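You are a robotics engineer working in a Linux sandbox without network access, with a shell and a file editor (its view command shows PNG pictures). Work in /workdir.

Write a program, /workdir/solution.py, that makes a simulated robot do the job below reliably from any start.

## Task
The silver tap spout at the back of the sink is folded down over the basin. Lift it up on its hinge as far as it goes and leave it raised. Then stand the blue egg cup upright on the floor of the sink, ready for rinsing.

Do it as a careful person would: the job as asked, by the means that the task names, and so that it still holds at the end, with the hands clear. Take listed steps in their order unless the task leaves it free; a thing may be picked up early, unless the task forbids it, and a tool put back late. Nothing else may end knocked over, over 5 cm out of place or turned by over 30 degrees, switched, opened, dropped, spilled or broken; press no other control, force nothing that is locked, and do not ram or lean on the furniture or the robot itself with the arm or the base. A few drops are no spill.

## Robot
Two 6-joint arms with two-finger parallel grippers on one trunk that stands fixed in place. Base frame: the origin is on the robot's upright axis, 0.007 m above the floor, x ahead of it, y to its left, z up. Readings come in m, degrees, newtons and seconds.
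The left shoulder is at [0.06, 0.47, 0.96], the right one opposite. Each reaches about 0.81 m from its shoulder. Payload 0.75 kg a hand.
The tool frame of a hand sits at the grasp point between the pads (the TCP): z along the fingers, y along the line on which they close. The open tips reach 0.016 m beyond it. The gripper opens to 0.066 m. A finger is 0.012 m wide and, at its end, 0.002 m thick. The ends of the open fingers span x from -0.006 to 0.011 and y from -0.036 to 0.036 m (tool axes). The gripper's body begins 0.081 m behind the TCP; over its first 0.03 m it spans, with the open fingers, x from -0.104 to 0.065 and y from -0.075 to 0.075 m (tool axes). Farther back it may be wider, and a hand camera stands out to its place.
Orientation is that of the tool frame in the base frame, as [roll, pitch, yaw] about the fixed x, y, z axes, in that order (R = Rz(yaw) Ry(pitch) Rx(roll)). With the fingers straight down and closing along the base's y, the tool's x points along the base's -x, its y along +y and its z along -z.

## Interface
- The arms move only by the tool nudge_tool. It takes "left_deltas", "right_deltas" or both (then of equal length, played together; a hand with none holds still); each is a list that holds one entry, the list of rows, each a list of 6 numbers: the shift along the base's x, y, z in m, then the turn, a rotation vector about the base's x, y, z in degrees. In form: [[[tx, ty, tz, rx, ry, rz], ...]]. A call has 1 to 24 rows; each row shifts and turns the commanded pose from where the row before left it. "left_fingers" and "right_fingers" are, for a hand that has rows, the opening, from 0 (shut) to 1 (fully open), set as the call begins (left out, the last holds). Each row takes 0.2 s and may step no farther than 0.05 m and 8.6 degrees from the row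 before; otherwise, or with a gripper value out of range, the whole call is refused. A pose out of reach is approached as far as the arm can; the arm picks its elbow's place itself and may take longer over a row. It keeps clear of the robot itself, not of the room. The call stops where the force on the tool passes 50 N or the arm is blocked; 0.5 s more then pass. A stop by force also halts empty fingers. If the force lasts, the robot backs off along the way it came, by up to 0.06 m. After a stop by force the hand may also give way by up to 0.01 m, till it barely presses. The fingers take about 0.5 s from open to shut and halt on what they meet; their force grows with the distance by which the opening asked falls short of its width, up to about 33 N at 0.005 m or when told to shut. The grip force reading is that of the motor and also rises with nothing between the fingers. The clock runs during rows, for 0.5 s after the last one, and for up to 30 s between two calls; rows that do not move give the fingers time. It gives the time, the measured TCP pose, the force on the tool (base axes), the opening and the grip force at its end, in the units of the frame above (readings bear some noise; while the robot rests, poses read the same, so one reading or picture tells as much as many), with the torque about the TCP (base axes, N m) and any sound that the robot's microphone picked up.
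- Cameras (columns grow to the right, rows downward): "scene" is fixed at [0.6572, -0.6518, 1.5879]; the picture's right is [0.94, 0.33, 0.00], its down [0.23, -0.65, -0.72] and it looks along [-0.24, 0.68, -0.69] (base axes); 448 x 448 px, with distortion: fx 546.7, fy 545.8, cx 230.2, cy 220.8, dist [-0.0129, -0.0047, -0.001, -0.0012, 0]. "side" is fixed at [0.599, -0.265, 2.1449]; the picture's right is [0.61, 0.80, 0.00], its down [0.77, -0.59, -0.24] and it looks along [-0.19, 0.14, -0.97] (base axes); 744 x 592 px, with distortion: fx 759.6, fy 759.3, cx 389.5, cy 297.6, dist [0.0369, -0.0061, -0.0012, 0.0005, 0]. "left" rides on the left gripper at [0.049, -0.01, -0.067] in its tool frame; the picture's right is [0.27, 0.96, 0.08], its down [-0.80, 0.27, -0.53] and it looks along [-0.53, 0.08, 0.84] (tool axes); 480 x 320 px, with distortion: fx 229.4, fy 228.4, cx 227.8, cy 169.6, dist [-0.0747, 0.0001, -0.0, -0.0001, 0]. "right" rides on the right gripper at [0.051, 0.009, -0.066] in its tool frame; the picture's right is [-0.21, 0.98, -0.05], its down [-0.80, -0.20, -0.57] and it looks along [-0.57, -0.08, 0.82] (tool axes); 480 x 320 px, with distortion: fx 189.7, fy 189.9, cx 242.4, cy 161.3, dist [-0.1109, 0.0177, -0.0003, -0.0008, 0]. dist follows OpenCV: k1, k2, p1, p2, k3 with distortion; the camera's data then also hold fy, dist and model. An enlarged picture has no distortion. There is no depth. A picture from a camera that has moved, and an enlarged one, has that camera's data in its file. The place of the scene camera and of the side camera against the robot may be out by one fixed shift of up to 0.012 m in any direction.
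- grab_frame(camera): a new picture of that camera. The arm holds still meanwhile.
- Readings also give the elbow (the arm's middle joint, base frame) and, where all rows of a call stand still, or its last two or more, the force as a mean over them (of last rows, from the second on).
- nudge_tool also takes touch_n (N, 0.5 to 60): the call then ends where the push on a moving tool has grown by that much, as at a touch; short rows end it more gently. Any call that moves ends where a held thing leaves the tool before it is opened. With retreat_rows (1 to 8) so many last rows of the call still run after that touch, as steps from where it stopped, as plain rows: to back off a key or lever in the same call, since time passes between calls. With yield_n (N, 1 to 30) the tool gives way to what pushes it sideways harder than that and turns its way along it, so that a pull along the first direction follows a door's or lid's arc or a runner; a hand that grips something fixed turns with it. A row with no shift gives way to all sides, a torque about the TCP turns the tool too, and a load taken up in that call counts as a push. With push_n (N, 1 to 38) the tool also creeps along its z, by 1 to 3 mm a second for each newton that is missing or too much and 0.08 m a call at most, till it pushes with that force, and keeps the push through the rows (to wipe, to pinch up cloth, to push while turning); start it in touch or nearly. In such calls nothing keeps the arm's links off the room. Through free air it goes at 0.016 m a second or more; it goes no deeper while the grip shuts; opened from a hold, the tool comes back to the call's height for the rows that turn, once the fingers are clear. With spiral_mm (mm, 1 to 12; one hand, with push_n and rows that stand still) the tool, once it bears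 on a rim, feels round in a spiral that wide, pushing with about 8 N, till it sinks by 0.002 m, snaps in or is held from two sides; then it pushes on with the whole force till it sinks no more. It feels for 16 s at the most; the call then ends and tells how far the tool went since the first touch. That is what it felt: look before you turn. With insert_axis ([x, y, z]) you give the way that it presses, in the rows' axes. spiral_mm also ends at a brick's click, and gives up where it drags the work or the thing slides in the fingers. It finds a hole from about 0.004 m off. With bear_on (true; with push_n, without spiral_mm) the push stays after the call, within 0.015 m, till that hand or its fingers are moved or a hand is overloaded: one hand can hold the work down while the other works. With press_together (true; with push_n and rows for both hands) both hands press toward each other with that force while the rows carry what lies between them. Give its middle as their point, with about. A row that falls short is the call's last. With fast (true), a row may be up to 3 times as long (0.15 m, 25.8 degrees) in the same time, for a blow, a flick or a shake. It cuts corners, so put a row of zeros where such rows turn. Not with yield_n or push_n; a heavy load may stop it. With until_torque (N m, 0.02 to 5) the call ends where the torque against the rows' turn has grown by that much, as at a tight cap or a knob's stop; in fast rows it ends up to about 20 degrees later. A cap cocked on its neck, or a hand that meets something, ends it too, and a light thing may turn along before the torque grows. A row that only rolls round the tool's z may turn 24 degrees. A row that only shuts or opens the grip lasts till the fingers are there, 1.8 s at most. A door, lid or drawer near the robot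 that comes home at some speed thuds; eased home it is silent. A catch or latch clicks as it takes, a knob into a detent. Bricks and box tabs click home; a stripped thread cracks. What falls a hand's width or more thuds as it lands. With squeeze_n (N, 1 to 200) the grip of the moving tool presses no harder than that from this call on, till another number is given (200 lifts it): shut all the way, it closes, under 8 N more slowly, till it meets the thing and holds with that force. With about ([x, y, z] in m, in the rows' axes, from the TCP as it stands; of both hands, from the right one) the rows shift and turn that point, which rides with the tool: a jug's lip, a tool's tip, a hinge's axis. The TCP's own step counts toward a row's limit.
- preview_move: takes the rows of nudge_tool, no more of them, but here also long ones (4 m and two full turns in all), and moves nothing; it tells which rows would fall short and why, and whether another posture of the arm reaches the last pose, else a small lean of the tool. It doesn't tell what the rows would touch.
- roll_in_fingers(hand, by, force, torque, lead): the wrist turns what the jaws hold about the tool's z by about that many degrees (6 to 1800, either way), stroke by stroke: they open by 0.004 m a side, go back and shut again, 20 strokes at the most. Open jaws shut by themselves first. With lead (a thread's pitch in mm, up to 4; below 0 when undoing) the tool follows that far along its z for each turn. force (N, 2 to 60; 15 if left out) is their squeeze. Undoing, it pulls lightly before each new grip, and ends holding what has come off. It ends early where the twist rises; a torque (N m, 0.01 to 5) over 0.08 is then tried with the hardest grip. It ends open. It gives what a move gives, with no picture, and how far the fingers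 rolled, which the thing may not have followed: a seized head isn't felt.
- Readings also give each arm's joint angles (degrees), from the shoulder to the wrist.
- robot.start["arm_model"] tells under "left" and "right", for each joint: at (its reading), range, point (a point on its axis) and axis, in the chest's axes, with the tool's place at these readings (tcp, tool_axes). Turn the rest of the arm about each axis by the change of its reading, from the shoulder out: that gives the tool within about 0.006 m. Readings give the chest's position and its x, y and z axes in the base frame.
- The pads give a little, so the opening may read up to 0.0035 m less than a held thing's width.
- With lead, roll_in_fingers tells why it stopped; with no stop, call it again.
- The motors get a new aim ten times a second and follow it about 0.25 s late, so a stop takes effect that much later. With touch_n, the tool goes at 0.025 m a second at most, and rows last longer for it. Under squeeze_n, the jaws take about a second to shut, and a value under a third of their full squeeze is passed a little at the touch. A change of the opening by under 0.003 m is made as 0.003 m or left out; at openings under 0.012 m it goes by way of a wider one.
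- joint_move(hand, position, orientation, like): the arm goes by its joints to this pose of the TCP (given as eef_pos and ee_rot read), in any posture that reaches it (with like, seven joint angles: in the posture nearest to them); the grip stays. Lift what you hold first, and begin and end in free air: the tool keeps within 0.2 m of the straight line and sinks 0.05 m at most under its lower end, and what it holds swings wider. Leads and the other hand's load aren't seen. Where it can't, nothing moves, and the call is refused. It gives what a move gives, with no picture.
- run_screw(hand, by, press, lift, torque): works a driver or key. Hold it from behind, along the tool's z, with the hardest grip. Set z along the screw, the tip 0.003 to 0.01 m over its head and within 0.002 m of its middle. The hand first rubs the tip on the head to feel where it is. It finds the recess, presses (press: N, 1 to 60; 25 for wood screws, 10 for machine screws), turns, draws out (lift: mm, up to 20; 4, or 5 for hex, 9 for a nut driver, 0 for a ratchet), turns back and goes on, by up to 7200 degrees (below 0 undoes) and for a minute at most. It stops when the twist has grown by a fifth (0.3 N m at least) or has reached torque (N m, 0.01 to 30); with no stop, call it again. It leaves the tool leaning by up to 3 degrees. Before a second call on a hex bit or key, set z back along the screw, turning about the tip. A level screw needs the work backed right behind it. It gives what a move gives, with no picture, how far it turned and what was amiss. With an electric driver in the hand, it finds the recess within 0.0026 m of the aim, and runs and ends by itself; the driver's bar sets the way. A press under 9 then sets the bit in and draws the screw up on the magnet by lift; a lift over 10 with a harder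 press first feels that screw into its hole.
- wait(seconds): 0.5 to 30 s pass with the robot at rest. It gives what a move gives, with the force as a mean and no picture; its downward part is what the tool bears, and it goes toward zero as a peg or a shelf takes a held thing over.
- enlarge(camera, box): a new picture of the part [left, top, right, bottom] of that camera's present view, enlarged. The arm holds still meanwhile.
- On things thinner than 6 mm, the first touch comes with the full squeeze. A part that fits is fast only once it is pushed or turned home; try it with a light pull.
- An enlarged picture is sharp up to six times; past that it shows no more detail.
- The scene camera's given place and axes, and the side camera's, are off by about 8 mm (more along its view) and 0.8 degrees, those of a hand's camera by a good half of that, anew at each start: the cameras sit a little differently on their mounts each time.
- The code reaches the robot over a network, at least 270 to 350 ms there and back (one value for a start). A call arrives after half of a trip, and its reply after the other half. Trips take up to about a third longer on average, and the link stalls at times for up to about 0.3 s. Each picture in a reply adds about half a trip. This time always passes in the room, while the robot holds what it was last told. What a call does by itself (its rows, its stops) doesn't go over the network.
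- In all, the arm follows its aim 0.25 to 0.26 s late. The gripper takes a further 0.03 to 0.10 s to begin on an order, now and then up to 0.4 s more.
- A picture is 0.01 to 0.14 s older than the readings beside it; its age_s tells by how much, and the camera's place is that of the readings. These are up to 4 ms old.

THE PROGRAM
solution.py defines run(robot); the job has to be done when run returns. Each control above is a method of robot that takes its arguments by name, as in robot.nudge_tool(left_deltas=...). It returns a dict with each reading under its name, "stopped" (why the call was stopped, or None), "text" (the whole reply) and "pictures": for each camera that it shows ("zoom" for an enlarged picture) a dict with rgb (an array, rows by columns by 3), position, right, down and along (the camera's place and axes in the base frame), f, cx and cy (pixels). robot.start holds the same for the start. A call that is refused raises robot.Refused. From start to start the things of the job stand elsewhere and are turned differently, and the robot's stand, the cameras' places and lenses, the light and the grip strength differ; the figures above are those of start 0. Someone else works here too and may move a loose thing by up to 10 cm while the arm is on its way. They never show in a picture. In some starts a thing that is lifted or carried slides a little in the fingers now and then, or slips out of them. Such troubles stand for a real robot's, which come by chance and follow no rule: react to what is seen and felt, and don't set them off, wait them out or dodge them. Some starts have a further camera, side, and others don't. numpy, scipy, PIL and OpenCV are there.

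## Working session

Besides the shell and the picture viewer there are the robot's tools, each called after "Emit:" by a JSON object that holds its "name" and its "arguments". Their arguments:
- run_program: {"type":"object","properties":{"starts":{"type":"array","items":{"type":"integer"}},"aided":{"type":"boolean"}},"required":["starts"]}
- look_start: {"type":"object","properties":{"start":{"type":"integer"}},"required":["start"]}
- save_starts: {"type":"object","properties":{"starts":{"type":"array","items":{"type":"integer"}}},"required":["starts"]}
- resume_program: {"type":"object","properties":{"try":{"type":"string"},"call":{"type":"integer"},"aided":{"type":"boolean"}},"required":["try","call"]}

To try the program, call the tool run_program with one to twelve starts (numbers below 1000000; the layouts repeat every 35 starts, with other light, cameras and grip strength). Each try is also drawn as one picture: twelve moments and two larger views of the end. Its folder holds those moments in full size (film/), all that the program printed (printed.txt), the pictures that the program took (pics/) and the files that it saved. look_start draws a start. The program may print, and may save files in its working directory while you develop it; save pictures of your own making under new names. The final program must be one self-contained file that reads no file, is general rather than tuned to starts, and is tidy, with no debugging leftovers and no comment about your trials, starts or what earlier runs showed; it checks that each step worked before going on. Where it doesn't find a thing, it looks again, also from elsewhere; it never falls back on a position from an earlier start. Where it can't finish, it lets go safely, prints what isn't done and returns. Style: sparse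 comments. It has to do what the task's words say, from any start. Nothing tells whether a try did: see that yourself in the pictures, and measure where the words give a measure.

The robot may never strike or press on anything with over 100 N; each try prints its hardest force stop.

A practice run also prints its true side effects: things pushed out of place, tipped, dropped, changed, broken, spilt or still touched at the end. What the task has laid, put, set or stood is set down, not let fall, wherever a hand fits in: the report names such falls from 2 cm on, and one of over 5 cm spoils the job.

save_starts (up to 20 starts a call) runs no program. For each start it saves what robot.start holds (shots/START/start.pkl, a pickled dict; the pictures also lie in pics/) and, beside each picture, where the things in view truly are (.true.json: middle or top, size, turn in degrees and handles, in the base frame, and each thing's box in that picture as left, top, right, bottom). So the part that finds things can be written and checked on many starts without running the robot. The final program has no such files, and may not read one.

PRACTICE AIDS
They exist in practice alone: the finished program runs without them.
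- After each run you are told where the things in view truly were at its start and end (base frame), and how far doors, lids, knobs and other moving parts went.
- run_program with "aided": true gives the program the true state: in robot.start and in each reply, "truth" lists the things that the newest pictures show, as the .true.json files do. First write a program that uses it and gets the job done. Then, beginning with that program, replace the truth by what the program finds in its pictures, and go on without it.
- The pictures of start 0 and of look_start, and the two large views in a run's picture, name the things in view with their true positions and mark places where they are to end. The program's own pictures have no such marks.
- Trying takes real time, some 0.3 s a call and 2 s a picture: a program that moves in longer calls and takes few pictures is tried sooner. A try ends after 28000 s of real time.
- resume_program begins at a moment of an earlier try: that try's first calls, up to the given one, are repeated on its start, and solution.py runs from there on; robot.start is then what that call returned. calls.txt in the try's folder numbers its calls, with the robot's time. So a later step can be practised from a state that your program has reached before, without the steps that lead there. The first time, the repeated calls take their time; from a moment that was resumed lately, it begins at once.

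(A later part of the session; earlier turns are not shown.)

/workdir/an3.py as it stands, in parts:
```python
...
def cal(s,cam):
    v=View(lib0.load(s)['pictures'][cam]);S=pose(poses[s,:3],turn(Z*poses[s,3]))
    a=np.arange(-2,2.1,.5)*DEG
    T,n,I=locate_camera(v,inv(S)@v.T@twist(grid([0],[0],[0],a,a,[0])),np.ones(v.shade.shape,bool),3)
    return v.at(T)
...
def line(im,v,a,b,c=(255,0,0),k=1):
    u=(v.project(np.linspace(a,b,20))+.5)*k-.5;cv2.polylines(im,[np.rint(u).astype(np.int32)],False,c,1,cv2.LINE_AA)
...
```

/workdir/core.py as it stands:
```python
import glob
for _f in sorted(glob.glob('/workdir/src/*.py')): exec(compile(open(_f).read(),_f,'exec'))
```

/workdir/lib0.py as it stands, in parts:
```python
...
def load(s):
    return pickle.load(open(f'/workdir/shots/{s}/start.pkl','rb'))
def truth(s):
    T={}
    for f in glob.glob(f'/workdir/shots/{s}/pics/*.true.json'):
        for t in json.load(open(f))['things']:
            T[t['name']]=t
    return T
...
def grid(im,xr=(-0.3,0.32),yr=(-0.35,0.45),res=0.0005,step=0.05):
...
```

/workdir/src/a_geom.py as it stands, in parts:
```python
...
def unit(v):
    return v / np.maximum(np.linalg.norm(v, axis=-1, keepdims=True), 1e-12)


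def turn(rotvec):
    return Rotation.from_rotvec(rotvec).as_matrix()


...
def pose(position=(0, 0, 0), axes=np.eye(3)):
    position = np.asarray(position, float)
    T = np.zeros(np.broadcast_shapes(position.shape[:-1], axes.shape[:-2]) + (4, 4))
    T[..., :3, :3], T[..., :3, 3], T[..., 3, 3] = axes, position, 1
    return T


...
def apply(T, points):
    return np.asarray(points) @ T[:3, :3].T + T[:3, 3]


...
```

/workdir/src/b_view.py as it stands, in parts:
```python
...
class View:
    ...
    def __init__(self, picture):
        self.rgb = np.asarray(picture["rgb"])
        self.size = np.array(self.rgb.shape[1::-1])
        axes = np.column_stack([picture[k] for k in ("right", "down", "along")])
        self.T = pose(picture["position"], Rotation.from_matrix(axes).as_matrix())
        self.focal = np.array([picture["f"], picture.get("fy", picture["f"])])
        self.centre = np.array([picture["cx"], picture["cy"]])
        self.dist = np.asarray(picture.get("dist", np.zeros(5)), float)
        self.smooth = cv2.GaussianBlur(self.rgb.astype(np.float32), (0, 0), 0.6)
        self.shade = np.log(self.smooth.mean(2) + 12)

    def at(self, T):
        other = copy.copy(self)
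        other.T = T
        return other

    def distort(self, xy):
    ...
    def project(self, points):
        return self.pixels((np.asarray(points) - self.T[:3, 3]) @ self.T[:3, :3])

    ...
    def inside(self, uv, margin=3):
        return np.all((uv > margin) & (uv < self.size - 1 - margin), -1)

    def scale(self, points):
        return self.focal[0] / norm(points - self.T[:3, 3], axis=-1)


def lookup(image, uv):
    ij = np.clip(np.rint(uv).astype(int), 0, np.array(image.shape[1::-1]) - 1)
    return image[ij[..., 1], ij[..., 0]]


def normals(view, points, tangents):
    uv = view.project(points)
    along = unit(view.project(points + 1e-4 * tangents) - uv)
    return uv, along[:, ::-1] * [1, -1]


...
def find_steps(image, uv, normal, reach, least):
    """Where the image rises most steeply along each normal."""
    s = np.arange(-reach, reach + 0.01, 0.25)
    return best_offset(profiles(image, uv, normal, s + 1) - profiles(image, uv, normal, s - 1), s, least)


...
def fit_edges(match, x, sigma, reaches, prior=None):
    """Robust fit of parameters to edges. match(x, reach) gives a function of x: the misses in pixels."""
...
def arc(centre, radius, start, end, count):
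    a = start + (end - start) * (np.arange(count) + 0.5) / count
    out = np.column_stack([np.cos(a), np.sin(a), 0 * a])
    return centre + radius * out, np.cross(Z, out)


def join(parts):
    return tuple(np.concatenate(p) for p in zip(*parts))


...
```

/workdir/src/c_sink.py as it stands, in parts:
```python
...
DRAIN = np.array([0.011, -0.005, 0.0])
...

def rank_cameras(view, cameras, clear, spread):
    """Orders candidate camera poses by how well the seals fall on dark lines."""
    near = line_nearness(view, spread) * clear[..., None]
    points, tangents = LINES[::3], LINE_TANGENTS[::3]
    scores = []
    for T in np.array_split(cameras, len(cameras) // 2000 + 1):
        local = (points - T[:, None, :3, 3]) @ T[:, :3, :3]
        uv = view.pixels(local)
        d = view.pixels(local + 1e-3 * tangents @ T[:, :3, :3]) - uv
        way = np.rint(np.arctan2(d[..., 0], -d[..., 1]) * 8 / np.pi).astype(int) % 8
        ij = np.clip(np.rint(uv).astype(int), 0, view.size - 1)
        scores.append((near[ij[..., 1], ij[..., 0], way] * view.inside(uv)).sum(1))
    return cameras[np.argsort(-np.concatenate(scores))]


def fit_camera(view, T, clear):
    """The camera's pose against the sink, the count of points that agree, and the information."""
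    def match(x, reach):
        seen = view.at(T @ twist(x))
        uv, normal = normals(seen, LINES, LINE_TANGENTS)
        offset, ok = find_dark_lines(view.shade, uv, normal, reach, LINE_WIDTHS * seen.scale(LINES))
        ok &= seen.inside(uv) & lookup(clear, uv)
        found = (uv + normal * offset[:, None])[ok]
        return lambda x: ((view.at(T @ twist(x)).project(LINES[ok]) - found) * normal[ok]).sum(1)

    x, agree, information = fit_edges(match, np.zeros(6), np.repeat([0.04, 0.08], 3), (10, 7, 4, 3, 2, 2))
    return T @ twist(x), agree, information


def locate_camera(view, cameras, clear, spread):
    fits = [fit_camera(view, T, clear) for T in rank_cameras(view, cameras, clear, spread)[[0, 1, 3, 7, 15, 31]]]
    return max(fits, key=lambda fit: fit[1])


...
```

```bash
cd /workdir
cat > src/d_cup.py <<'E'


# ---------------------------------------------------------------- the egg cup
# Its frame: origin on the axis at half height, z toward the mouth. Shapes are in radii and heights.

def rings(*radius_height):
    return np.concatenate([arc((h - 0.5) * Z, r, 0, 2 * np.pi, 40)[0] for r, h in radius_height])


BOWL = rings((0.56, 0.46), (0.78, 0.53), (0.91, 0.61), (0.97, 0.72), (0.99, 0.85), (1.0, 0.98), (0.97, 1.0))
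FOOT = rings((0.84, 0.0), (0.87, 0.02), (0.85, 0.06), (0.60, 0.16))
STEM = rings((0.52, 0.16), (0.42, 0.46))
MOUTH = rings((0.93, 0.995))


class Cup:
    def __init__(self, T, radius=0.025, height=0.062):
        self.T, self.radius, self.height = T, radius, height
        self.centre, self.axis = T[:3, 3], T[:3, 2]
        self.foot = self.centre - self.axis * height / 2
        self.lean = np.arccos(np.clip(self.axis[2], -1, 1))

    def at(self, T):
        return Cup(T, self.radius, self.height)

    def points(self, shape):
        return apply(self.T, shape * [self.radius, self.radius, self.height])

    def shows_mouth(self, view):
        return (view.T[:3, 3] - self.centre) @ self.axis > self.height * 0.6

    def draw(self, view, corner, shape):
        """The pixels of a window that should be blue."""
        image = np.zeros(shape, np.uint8)
        for part in (FOOT, STEM, BOWL, MOUTH)[:3 + int(self.shows_mouth(view))]:
            uv = np.rint((view.project(self.points(part)) - corner) * 16).astype(np.int32)
            cv2.fillConvexPoly(image, cv2.convexHull(uv), int(part is not MOUTH), shift=4)
        return image > 0

    def outline(self, view):
        """Short chords, in the cup's own units, that have blue on one side only."""
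        hulls = []
        for part in (BOWL, FOOT, STEM):
            uv = view.project(self.points(part)).astype(np.float32)
            order = cv2.convexHull(uv, clockwise=True, returnPoints=False)[:, 0]
            hulls.append((part[order], uv[order]))
        chords = [(MOUTH, np.roll(MOUTH, -1, 0))] if self.shows_mouth(view) else []
        for corners, uv in hulls[:2]:
            free = [all(cv2.pointPolygonTest(other, middle.tolist(), True) < -1.5
                        for _, other in hulls if other is not uv) for middle in (uv + np.roll(uv, -1, 0)) / 2]
            chords.append((corners[free], np.roll(corners, -1, 0)[free]))
        return join(chords)


def fit_cup(views, cup, shift, lean, size):
    """Fits the cup's outline; shift, lean and size tell how far each may be off. Also gives the misfit's share."""
    def changed(x):
        return Cup(pose(cup.centre + x[:3], cup.T[:3, :3] @ turn([x[3], x[4], 0])),
                   cup.radius + x[5], cup.height + x[6])

    def match(x, reach):
        now, found = changed(x), []
        for view in views:
            a, b = now.outline(view)
            uv, normal = normals(view, now.points((a + b) / 2), unit(now.points(b) - now.points(a)))
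            offset, ok = find_steps(view.blueness, uv, normal, reach, 5)
            ok &= view.inside(uv) & lookup(view.clear, uv + 2 * normal) & lookup(view.clear, uv - 2 * normal)
            found.append((view, (a + b)[ok] / 2, (uv + normal * offset[:, None])[ok], normal[ok]))
        return lambda x: np.concatenate([((view.project(changed(x).points(own)) - uv) * normal).sum(1)
                                         for view, own, uv, normal in found])

    sigma = np.r_[np.broadcast_to(shift, 3), lean, lean, size * cup.radius, size * cup.height]
    far = np.clip(0.007 * max(view.scale(cup.centre) for view in views), 3, 16)
    x, _, _ = fit_edges(match, np.zeros(7), sigma, np.r_[far, np.geomspace(far, 2.5, 6)])
    return changed(x)


def overlap(view, cup):
    """How well the blue around the cup's place matches its shape (0 to 1), and the share of it that is in sight."""
    uv = view.project(cup.points(np.vstack([BOWL, FOOT])))
    pad = 0.2 * np.ptp(uv, axis=0).max()
    low, high = np.clip([uv.min(0) - pad, uv.max(0) + pad], 0, view.size).astype(int)
    if (high - low).min() < 4:
        return 0.0
    window = np.s_[low[1]:high[1], low[0]:high[0]]
    blue, clear = view.blue[window], view.clear[window]
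    drawn = cup.draw(view, low, blue.shape)
    return (drawn & blue & clear).sum() / max(((drawn | blue) & clear).sum(), 1)
E
python3 - <<'E'
s=open('src/b_view.py').read()
s=s.replace("""        self.smooth = cv2.GaussianBlur(self.rgb.astype(np.float32), (0, 0), 0.6)
        self.shade = np.log(self.smooth.mean(2) + 12)
""","""        smooth = cv2.GaussianBlur(self.rgb.astype(np.float32), (0, 0), 0.6)
        self.shade = np.log(smooth.mean(2) + 12)
        self.clear = np.ones(self.shade.shape, bool)
        red, green, blue = cv2.split(smooth)
        cast = np.float32(np.clip(np.median(((blue + 5) / (red + 5))[red >= np.median(red)]), 0.6, 1.4))
        self.blueness = blue / cast - red
        self.blue = (self.blueness > 0.55 * red + 8) & (blue / cast > 1.15 * green)
""")
open('src/b_view.py','w').write(s)
s=open('src/c_sink.py').read()
s=s.replace("rank_cameras(view, cameras, clear, spread)","rank_cameras(view, cameras, spread)").replace("fit_camera(view, T, clear)","fit_camera(view, T)").replace("locate_camera(view, cameras, clear, spread)","locate_camera(view, cameras, spread)").replace("* clear[...","* view.clear[...").replace("lookup(clear","lookup(view.clear")
open('src/c_sink.py','w').write(s)
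s=open('an3.py').read().replace("np.ones(v.shade.shape,bool),","");open('an3.py','w').write(s)
E
cat > src/e_room.py <<'E'


# ---------------------------------------------------------------- room to move

HINGE = np.array([0.217, -0.0314, 0.141])
SPOUT_LENGTH, SPOUT_RADIUS, SPOUT_TRAVEL = 0.155, 0.012, 52 * DEG
COUNTER_FRONT, COUNTER_BACK, COUNTER_END = -0.218, 0.285, -0.28
BASIN_WALL = np.array([[-1, 0], [0.012, 0], [0.034, 0.018], [0.053, 0.10], [0.072, 0.122], [3, 0.122]])
BOXES = np.array([[[-0.220, -1.2, 0.0], [-0.196, -0.28, 1.5]],        # locker door
                  [[-0.252, -0.34, 0.22], [-0.22, -0.30, 0.30]],      # its latch
                  [[-0.055, 0.285, 0.0], [0.150, 0.745, 0.152]],      # pan support
                  [[0.190, -0.13, 0.0], [0.245, 0.16, 0.168]],        # tap body and valve
                  [[0.100, 0.100, 0.17], [0.225, 0.166, 0.245]],      # hand shower
                  [[0.000, -0.02, 0.0], [0.022, 0.005, 0.024]],       # ring of the plug
                  [[0.285, -1.2, 0.0], [1.0, 1.5, 1.5]]])             # back wall


def along_spout(angle, distance):
    return HINGE + np.multiply.outer(distance, [-np.cos(angle), 0, np.sin(angle)])


def off_basin_floor(points):
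    q = np.abs(points[..., :2] - [0, -0.004]) - [0.090, 0.113]
    return norm(np.maximum(q, 0), axis=-1) + np.minimum(q.max(-1), 0)


def distance_to_segment(points, a, b):
    t = np.clip((points - a) @ (b - a) / ((b - a) @ (b - a)), 0, 1)
    return norm(points - a - t[..., None] * (b - a), axis=-1)


def distance_to_furniture(points):
    section = np.stack([off_basin_floor(points), points[..., 2]], -1)
    top = np.min([distance_to_segment(section, a, b) for a, b in zip(BASIN_WALL, BASIN_WALL[1:])], 0)
    top *= np.sign(section[..., 1] - np.interp(section[..., 0], *BASIN_WALL.T))
    nearest = np.maximum(top, COUNTER_FRONT - points[..., 0])
    for low, high in BOXES:
        q = np.maximum(low - points, points - high)
        nearest = np.minimum(nearest, norm(np.maximum(q, 0), axis=-1) + np.minimum(q.max(-1), 0))
    return nearest


# ---------------------------------------------------------------- the arms

UPPER_ARM, UPPER_BEND, FOREARM, HAND_LENGTH, FULL_OPENING = 0.30585, 0.19595, 0.30, 0.1998, 0.066
TOOL_ON_WRIST = turn(Y * np.pi / 2)


def about(axis, angle):
    angle = np.asarray(angle, float)
    return turn(np.outer(angle, axis)).reshape(angle.shape + (3, 3))


def tool_axes(heading, tilt):
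    """Fingers down, then tilted toward the heading; they close on a level line."""
    return about(Z, heading) @ about(Y, np.pi - np.asarray(tilt))


class Linkage:
    def __init__(self, shoulder):
        self.shoulder = np.asarray(shoulder, float)

    def elbow(self, q):
        return self.shoulder + about(Z, q[..., 0]) @ about(Y, q[..., 1] + UPPER_BEND) @ Z * UPPER_ARM

    def forearm(self, q):
        return about(Z, q[..., 0]) @ about(Y, q[..., 1] + q[..., 2] - np.pi / 2)

    def tool(self, q):
        forearm = self.forearm(q)
        axes = forearm @ about(X, q[..., 3]) @ about(Y, q[..., 4]) @ about(X, q[..., 5]) @ TOOL_ON_WRIST
        return pose(self.elbow(q) + FOREARM * forearm @ X + HAND_LENGTH * axes @ Z, axes)

    def wrist(self, T):
        return T[..., :3, 3] - HAND_LENGTH * T[..., :3, 2]

    def joints(self, T):
        x, y, z = np.moveaxis(self.wrist(T) - self.shoulder, -1, 0)
        span = np.clip(np.sqrt(x * x + y * y + z * z), 0.05, UPPER_ARM + FOREARM - 1e-6)
        rise = np.arccos((UPPER_ARM ** 2 + span ** 2 - FOREARM ** 2) / (2 * UPPER_ARM * span))
        fold = np.arccos((span ** 2 - UPPER_ARM ** 2 - FOREARM ** 2) / (2 * UPPER_ARM * FOREARM))
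        q = np.stack([np.arctan2(y, x), np.arctan2(np.hypot(x, y), z) - rise - UPPER_BEND, fold + UPPER_BEND], -1)
        W = np.swapaxes(self.forearm(q), -1, -2) @ T[..., :3, :3] @ TOOL_ON_WRIST.T
        return np.concatenate([q, np.stack([np.arctan2(W[..., 1, 0], -W[..., 2, 0]),
                                            np.arccos(np.clip(W[..., 0, 0], -1, 1)),
                                            np.arctan2(W[..., 0, 1], W[..., 0, 2])], -1)], -1)

    def ease(self, T):
        """1 or more well within reach and joint ranges, 0 at their edge or at a straight wrist."""
        q = self.joints(T) / DEG
        return np.min([(0.600 - norm(self.wrist(T) - self.shoulder, axis=-1)) / 0.025, (66 - q[..., 1]) / 8,
                       (q[..., 4] - 10) / 16, (123 - q[..., 4]) / 8,
                       (168 - np.abs(q[..., 3])) / 20, (168 - np.abs(q[..., 5])) / 20], 0)

    def balls(self, T, opening):
        """Centres and radii of balls that cover fingers, hand and arm, in that order."""
        finger = np.array([[0.003, 0.002, 0.010, 0.007], [0.001, 0.007, -0.006, 0.012], [0, 0.012, -0.026, 0.019],
                           [-0.002, 0.019, -0.055, 0.027], [-0.002, 0.016, -0.088, 0.030]])
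        finger[:, 1] += opening / 2
        body = [[0.053, 0.012, -0.072, 0.018], [0.053, -0.012, -0.072, 0.018], [-0.080, 0, -0.115, 0.036],
                [-0.040, 0, -0.115, 0.025], [0, 0, -0.125, 0.040], [0, 0, -0.165, 0.035]]
        hand = np.vstack([finger, finger * [1, -1, 1, 1], body])
        on_hand = hand[:, :3] @ np.swapaxes(T[..., :3, :3], -1, -2) + T[..., None, :3, 3]
        elbow = self.elbow(self.joints(T))
        links = [np.linspace(self.wrist(T), elbow, 9, axis=-2), np.linspace(elbow, self.shoulder, 7, axis=-2)]
        return np.concatenate([on_hand, *links], -2), np.r_[hand[:, 3], np.full(16, 0.04)]
E
cat > an5.py <<'E'
from core import *
import lib0,time
poses=np.load('poses.npy')
LK={'right':Linkage([.06,-.47,.96]),'left':Linkage([.06,.47,.96])}
def marg(side,S,T,op,parts=False):
    lk=LK[side];c,r=lk.balls(S@T,op);d=(distance_to_furniture(apply(inv(S),c))-r).min(-1)
    return (lk.ease(S@T),d) if parts else np.minimum(lk.ease(S@T),d/.025)
for s in range(35):
    S=pose(poses[s,:3],turn(Z*poses[s,3]));cup=apply(inv(S),lib0.truth(s)['egg cup']['centre'])
    t=np.arange(20,76,5)
    o=f'{s} tap'
    for a in (0,60):
        m=marg('right',S,pose(along_spout(a*DEG,.13),tool_axes(0*t,t*DEG)),.066);o+=f' {t[m>.5].min() if (m>.5).any() else 0}-{t[m>.5].max() if (m>.5).any() else 0}({m.max():.1f})'
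    spots=grid(np.arange(-.07,.075,.02),np.arange(-.09,.095,.02),[.047]);spots=spots[norm((spots-DRAIN)[:,:2],axis=1)>.065];spots=spots[(spots[:,0]<-.02)|(spots[:,1]>.03)]
    for side in LK:
        best=[]
        for tilt in range(0,61,5):
            h=np.arange(-120,121,10)*DEG;R=tool_axes(h,tilt*DEG)
            mp=np.minimum(marg(side,S,pose(cup+.016*Z,R),.066),marg(side,S,pose(cup+.07*Z,R),.066))
            mq=marg(side,S,pose(spots[:,None],R),.066);i,j=np.unravel_index(mq.argmax(),mq.shape)
            best.append((min(mp.max(),mq.max()),tilt,h[mp.argmax()]/DEG,h[j]/DEG,*spots[i,:2]))
        b=max(best);o+=f' | {side} {b[0]:.2f} t{b[1]} h{b[2]:.0f},{b[3]:.0f} ({b[4]:.2f},{b[5]:.2f})'
    print(o)
E
time python3 an5.py
```

```text
0 tap 20-75(2.2) 40-75(1.8) | right 1.02 t50 h-20,0 (0.07,0.05) | left -0.97 t55 h0,-50 (-0.05,0.07)
1 tap 30-75(1.9) 60-75(1.3) | right 0.98 t55 h-20,0 (0.07,0.05) | left -0.50 t45 h-120,-50 (-0.05,0.07)
2 tap 20-75(2.3) 30-75(2.4) | right 0.96 t50 h-30,0 (0.07,0.05) | left -0.97 t55 h0,-50 (-0.05,0.07)
3 tap 25-75(2.1) 55-75(1.6) | right 1.09 t45 h40,70 (-0.01,0.07) | left 0.74 t30 h-120,-50 (-0.03,0.05)
4 tap 25-75(1.9) 55-75(1.4) | right 1.06 t50 h10,0 (0.07,0.05) | left -0.92 t45 h-120,-60 (-0.07,0.07)
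5 tap 35-75(1.9) 70-75(1.1) | right 1.03 t45 h50,70 (-0.01,0.07) | left 0.74 t30 h-120,-50 (-0.03,0.05)
6 tap 25-75(2.1) 55-75(1.6) | right 1.03 t45 h40,70 (-0.01,0.07) | left -0.69 t45 h-120,-40 (-0.05,0.07)
7 tap 20-75(2.2) 45-75(1.7) | right 0.93 t50 h0,0 (0.07,0.05) | left 0.01 t50 h-120,-50 (-0.03,0.05)
8 tap 40-75(1.5) 70-75(1.0) | right 0.94 t50 h10,60 (-0.01,0.07) | left -0.97 t55 h-20,-50 (-0.05,0.07)
9 tap 35-75(1.8) 65-75(1.2) | right 0.96 t50 h20,10 (0.05,0.05) | left 0.63 t35 h-120,-40 (-0.03,0.05)
10 tap 30-75(1.9) 60-75(1.5) | right 0.96 t45 h30,70 (-0.01,0.07) | left 0.59 t35 h-120,-50 (-0.03,0.05)
11 tap 35-75(1.9) 70-75(1.1) | right 0.92 t50 h30,10 (0.05,0.05) | left 0.48 t40 h-120,-40 (-0.03,0.05)
12 tap 30-75(2.0) 60-75(1.4) | right 1.00 t55 h100,0 (0.07,0.05) | left 0.60 t35 h-120,-40 (-0.03,0.05)
13 tap 25-75(2.1) 55-75(1.6) | right 1.03 t45 h40,70 (-0.01,0.09) | left 0.63 t35 h-120,-40 (-0.03,0.05)
14 tap 20-70(2.2) 20-75(2.8) | right 0.97 t50 h-40,0 (0.07,0.05) | left -1.75 t40 h-110,-50 (-0.07,0.09)
15 tap 30-75(2.0) 60-75(1.4) | right 0.96 t50 h10,110 (-0.05,0.03) | left 0.46 t40 h-120,-50 (-0.03,0.05)
16 tap 25-75(2.0) 55-75(1.7) | right 0.96 t50 h20,10 (0.05,0.05) | left 0.26 t45 h-120,-40 (-0.03,0.05)
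17 tap 20-75(2.2) 50-75(1.7) | right 1.10 t50 h0,0 (0.07,0.05) | left 0.28 t40 h-120,-50 (-0.03,0.05)
18 tap 30-75(2.1) 60-75(1.5) | right 0.99 t45 h50,70 (-0.01,0.07) | left -1.26 t50 h-60,-30 (-0.05,0.09)
19 tap 30-75(1.9) 60-75(1.5) | right 1.03 t45 h30,70 (-0.01,0.07) | left -0.31 t40 h-120,-40 (-0.05,0.07)
20 tap 25-75(2.1) 55-75(1.7) | right 1.04 t50 h20,0 (0.07,0.05) | left 0.83 t25 h-120,-50 (-0.03,0.05)
21 tap 35-75(1.6) 70-75(1.0) | right 0.92 t50 h20,60 (-0.01,0.07) | left -0.56 t45 h-20,-50 (-0.05,0.07)
22 tap 35-75(1.9) 70-75(1.0) | right 0.92 t50 h50,70 (-0.01,0.07) | left 0.63 t35 h-120,-40 (-0.03,0.05)
23 tap 25-75(2.1) 55-75(1.6) | right 1.03 t45 h30,70 (-0.01,0.07) | left -0.12 t50 h-110,-50 (-0.03,0.05)
24 tap 25-75(1.9) 55-75(1.7) | right 0.96 t50 h20,10 (0.05,0.05) | left 0.90 t25 h-120,-40 (-0.03,0.05)
25 tap 20-75(2.2) 45-75(1.6) | right 1.05 t50 h0,60 (-0.01,0.07) | left -0.32 t50 h-30,-70 (-0.05,0.05)
26 tap 20-60(2.1) 20-75(2.7) | right 0.94 t50 h-70,60 (-0.01,0.09) | left -3.29 t60 h-30,-60 (-0.07,0.09)
27 tap 30-75(1.8) 60-75(1.2) | right 1.02 t55 h120,0 (0.07,0.05) | left -0.50 t45 h-120,-50 (-0.05,0.07)
28 tap 20-75(2.2) 50-75(1.7) | right 1.00 t55 h90,0 (0.07,0.05) | left -0.50 t45 h0,-50 (-0.05,0.07)
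29 tap 20-75(2.2) 40-75(1.8) | right 1.10 t50 h10,0 (0.07,0.05) | left 0.63 t35 h-120,-40 (-0.03,0.05)
30 tap 20-75(2.2) 40-75(1.8) | right 1.02 t55 h120,0 (0.07,0.05) | left -0.50 t45 h-120,-50 (-0.05,0.07)
31 tap 30-75(1.9) 60-75(1.4) | right 1.04 t45 h40,70 (-0.01,0.09) | left 0.78 t30 h-120,-40 (-0.03,0.05)
32 tap 20-75(2.2) 50-75(1.6) | right 1.07 t50 h-10,60 (-0.01,0.09) | left -0.71 t45 h-30,-60 (-0.05,0.07)
33 tap 25-75(2.1) 55-75(1.5) | right 0.99 t55 h20,0 (0.07,0.05) | left 0.26 t45 h-120,-40 (-0.03,0.05)
34 tap 30-75(1.9) 60-75(1.5) | right 0.99 t45 h10,70 (-0.01,0.09) | left 0.94 t25 h-120,-40 (-0.03,0.05)
real	0m23.444s
user	0m21.666s
sys	0m1.923s
```

```bash
cd /workdir && ls && wc -l src/*.py && cat src/a_geom.py src/b_view.py
```

```text
an1.pkl
an1.py
an2.py
an3.py
an4.py
an5.py
bundle.pkl
bundle.py
core.py
explore_common.py
fingers.pkl
fingers.py
fingers2.pkl
fingers2.py
geo.py
lib0.py
pics
poses.npy
runs
shots
solution.py
src
start0
v
   50 src/a_geom.py
  136 src/b_view.py
  114 src/c_sink.py
   88 src/d_cup.py
  106 src/e_room.py
  494 total
"""Raise the folding tap spout, then stand the egg cup on the floor of the sink."""
import copy
import itertools

import cv2
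import numpy as np
from scipy.optimize import least_squares
from scipy.spatial.transform import Rotation

DEG = np.pi / 180
X, Y, Z = np.eye(3)


def unit(v):
    return v / np.maximum(np.linalg.norm(v, axis=-1, keepdims=True), 1e-12)


def turn(rotvec):
    return Rotation.from_rotvec(rotvec).as_matrix()


def turn_between(start, end):
    return Rotation.from_matrix(end[:3, :3] @ start[:3, :3].T).as_rotvec()


def pose(position=(0, 0, 0), axes=np.eye(3)):
    position = np.asarray(position, float)
    T = np.zeros(np.broadcast_shapes(position.shape[:-1], axes.shape[:-2]) + (4, 4))
    T[..., :3, :3], T[..., :3, 3], T[..., 3, 3] = axes, position, 1
    return T


def twist(x):
    return pose(x[..., :3], turn(x[..., 3:6]))


def shifted(T, by):
    return pose(by) @ T


def apply(T, points):
    return np.asarray(points) @ T[:3, :3].T + T[:3, 3]


def grid(*axes):
    return np.stack(np.meshgrid(*axes, indexing="ij"), -1).reshape(-1, len(axes))


inv = np.linalg.inv
norm = np.linalg.norm


# ---------------------------------------------------------------- pictures

class View:
    """A picture, its lens, and the camera's pose T in some frame."""

    def __init__(self, picture):
        self.rgb = np.asarray(picture["rgb"])
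        self.size = np.array(self.rgb.shape[1::-1])
        axes = np.column_stack([picture[k] for k in ("right", "down", "along")])
        self.T = pose(picture["position"], Rotation.from_matrix(axes).as_matrix())
        self.focal = np.array([picture["f"], picture.get("fy", picture["f"])])
        self.centre = np.array([picture["cx"], picture["cy"]])
        self.dist = np.asarray(picture.get("dist", np.zeros(5)), float)
        smooth = cv2.GaussianBlur(self.rgb.astype(np.float32), (0, 0), 0.6)
        self.shade = np.log(smooth.mean(2) + 12)
        self.clear = np.ones(self.shade.shape, bool)
        red, green, blue = cv2.split(smooth)
        cast = np.float32(np.clip(np.median(((blue + 5) / (red + 5))[red >= np.median(red)]), 0.6, 1.4))
        self.blueness = blue / cast - red
        self.blue = (self.blueness > 0.55 * red + 8) & (blue / cast > 1.15 * green)

    def at(self, T):
        other = copy.copy(self)
        other.T = T
        return other

    def distort(self, xy):
        k1, k2, p1, p2, k3 = self.dist
        x, y = xy[..., 0], xy[..., 1]
        r2 = np.minimum(x * x + y * y, 3.0)
        k = 1 + r2 * (k1 + r2 * (k2 + r2 * k3))
        return np.stack([x * k + 2 * p1 * x * y + p2 * (r2 + 2 * x * x),
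                         y * k + 2 * p2 * x * y + p1 * (r2 + 2 * y * y)], -1)

    def pixels(self, local):
        xy = np.clip(local[..., :2] / np.maximum(local[..., 2:], 1e-4), -9, 9)
        return self.distort(xy) * self.focal + self.centre

    def project(self, points):
        return self.pixels((np.asarray(points) - self.T[:3, 3]) @ self.T[:3, :3])

    def ray(self, uv):
        seen = (np.asarray(uv, float) - self.centre) / self.focal
        xy = seen
        for _ in range(20):
            xy = xy + seen - self.distort(xy)
        return unit(np.concatenate([xy, np.ones_like(xy[..., :1])], -1)) @ self.T[:3, :3].T

    def inside(self, uv, margin=3):
        return np.all((uv > margin) & (uv < self.size - 1 - margin), -1)

    def scale(self, points):
        return self.focal[0] / norm(points - self.T[:3, 3], axis=-1)


def lookup(image, uv):
    ij = np.clip(np.rint(uv).astype(int), 0, np.array(image.shape[1::-1]) - 1)
    return image[ij[..., 1], ij[..., 0]]


def normals(view, points, tangents):
    uv = view.project(points)
    along = unit(view.project(points + 1e-4 * tangents) - uv)
    return uv, along[:, ::-1] * [1, -1]


def profiles(image, uv, normal, offsets):
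    line = uv[:, None] + normal[:, None] * offsets[..., None]
    side = normal[:, None, ::-1] * [1.5, -1.5]
    return sum(cv2.remap(image, (line + k * side).astype(np.float32), None, cv2.INTER_CUBIC,
                         borderMode=cv2.BORDER_REPLICATE) for k in (-1, 0, 1)) / 3


def best_offset(response, offsets, least):
    best = response.argmax(1)
    return offsets[best], (response.max(1) > least) & (best > 0) & (best < len(offsets) - 1)


def find_steps(image, uv, normal, reach, least):
    """Where the image rises most steeply along each normal."""
    s = np.arange(-reach, reach + 0.01, 0.25)
    return best_offset(profiles(image, uv, normal, s + 1) - profiles(image, uv, normal, s - 1), s, least)


def find_dark_lines(image, uv, normal, reach, width):
    s = np.arange(-reach, reach + 0.01, 0.25)
    flank = width[:, None] / 2 + 1.3
    a, mid, b = (profiles(image, uv, normal, s + k * flank) for k in (-1, 0, 1))
    depth = np.minimum(a, b) - mid
    return best_offset(np.where(depth > 0.05, (a + b) / 2 - mid + 0.3 * depth, 0), s, 0.1)


def fit_edges(match, x, sigma, reaches, prior=None):
    """Robust fit of parameters to edges. match(x, reach) gives a function of x: the misses in pixels."""
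    prior = x if prior is None else prior
    misses, information = np.zeros(0), np.diag(sigma ** -2.0)
    for reach in reaches:
        miss = match(x, reach)
        misses = miss(x)
        if len(misses) < 4:
            break
        J = np.column_stack([(miss(x + 1e-3 * s * e) - misses) / (1e-3 * s)
                             for s, e in zip(sigma, np.eye(len(x)))])
        step = np.zeros(len(x))
        for scale in reach * np.array([0.6, 0.4, 0.25, 0.2, 0.2, 0.2]):
            weight = 2 / (1 + ((misses + J @ step) / scale) ** 2) ** 2
            information = J.T @ (J * weight[:, None]) + np.diag(sigma ** -2.0)
            step = -np.linalg.solve(information, J.T @ (weight * misses) + (x - prior) / sigma ** 2)
        x, misses = x + step, misses + J @ step
    return x, int((np.abs(misses) < 0.7).sum()), information


def segment(a, b, count):
    a, b = np.array(a, float), np.array(b, float)
    return a + np.outer((np.arange(count) + 0.5) / count, b - a), np.tile(unit(b - a), (count, 1))


def arc(centre, radius, start, end, count):
    a = start + (end - start) * (np.arange(count) + 0.5) / count
    out = np.column_stack([np.cos(a), np.sin(a), 0 * a])
    return centre + radius * out, np.cross(Z, out)


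def join(parts):
    return tuple(np.concatenate(p) for p in zip(*parts))


def rounded_box(x0, x1, y0, y1, r, z):
    corners = np.array([[x1 - r, y1 - r, z], [x0 + r, y1 - r, z], [x0 + r, y0 + r, z], [x1 - r, y0 + r, z]])
    parts = []
    for k, out in enumerate((Y, -X, -Y, X)):
        parts.append(arc(corners[k], r, k * np.pi / 2, (k + 1) * np.pi / 2, 6))
        parts.append(segment(corners[k] + r * out, corners[(k + 1) % 4] + r * out, 28))
    return join(parts)
```

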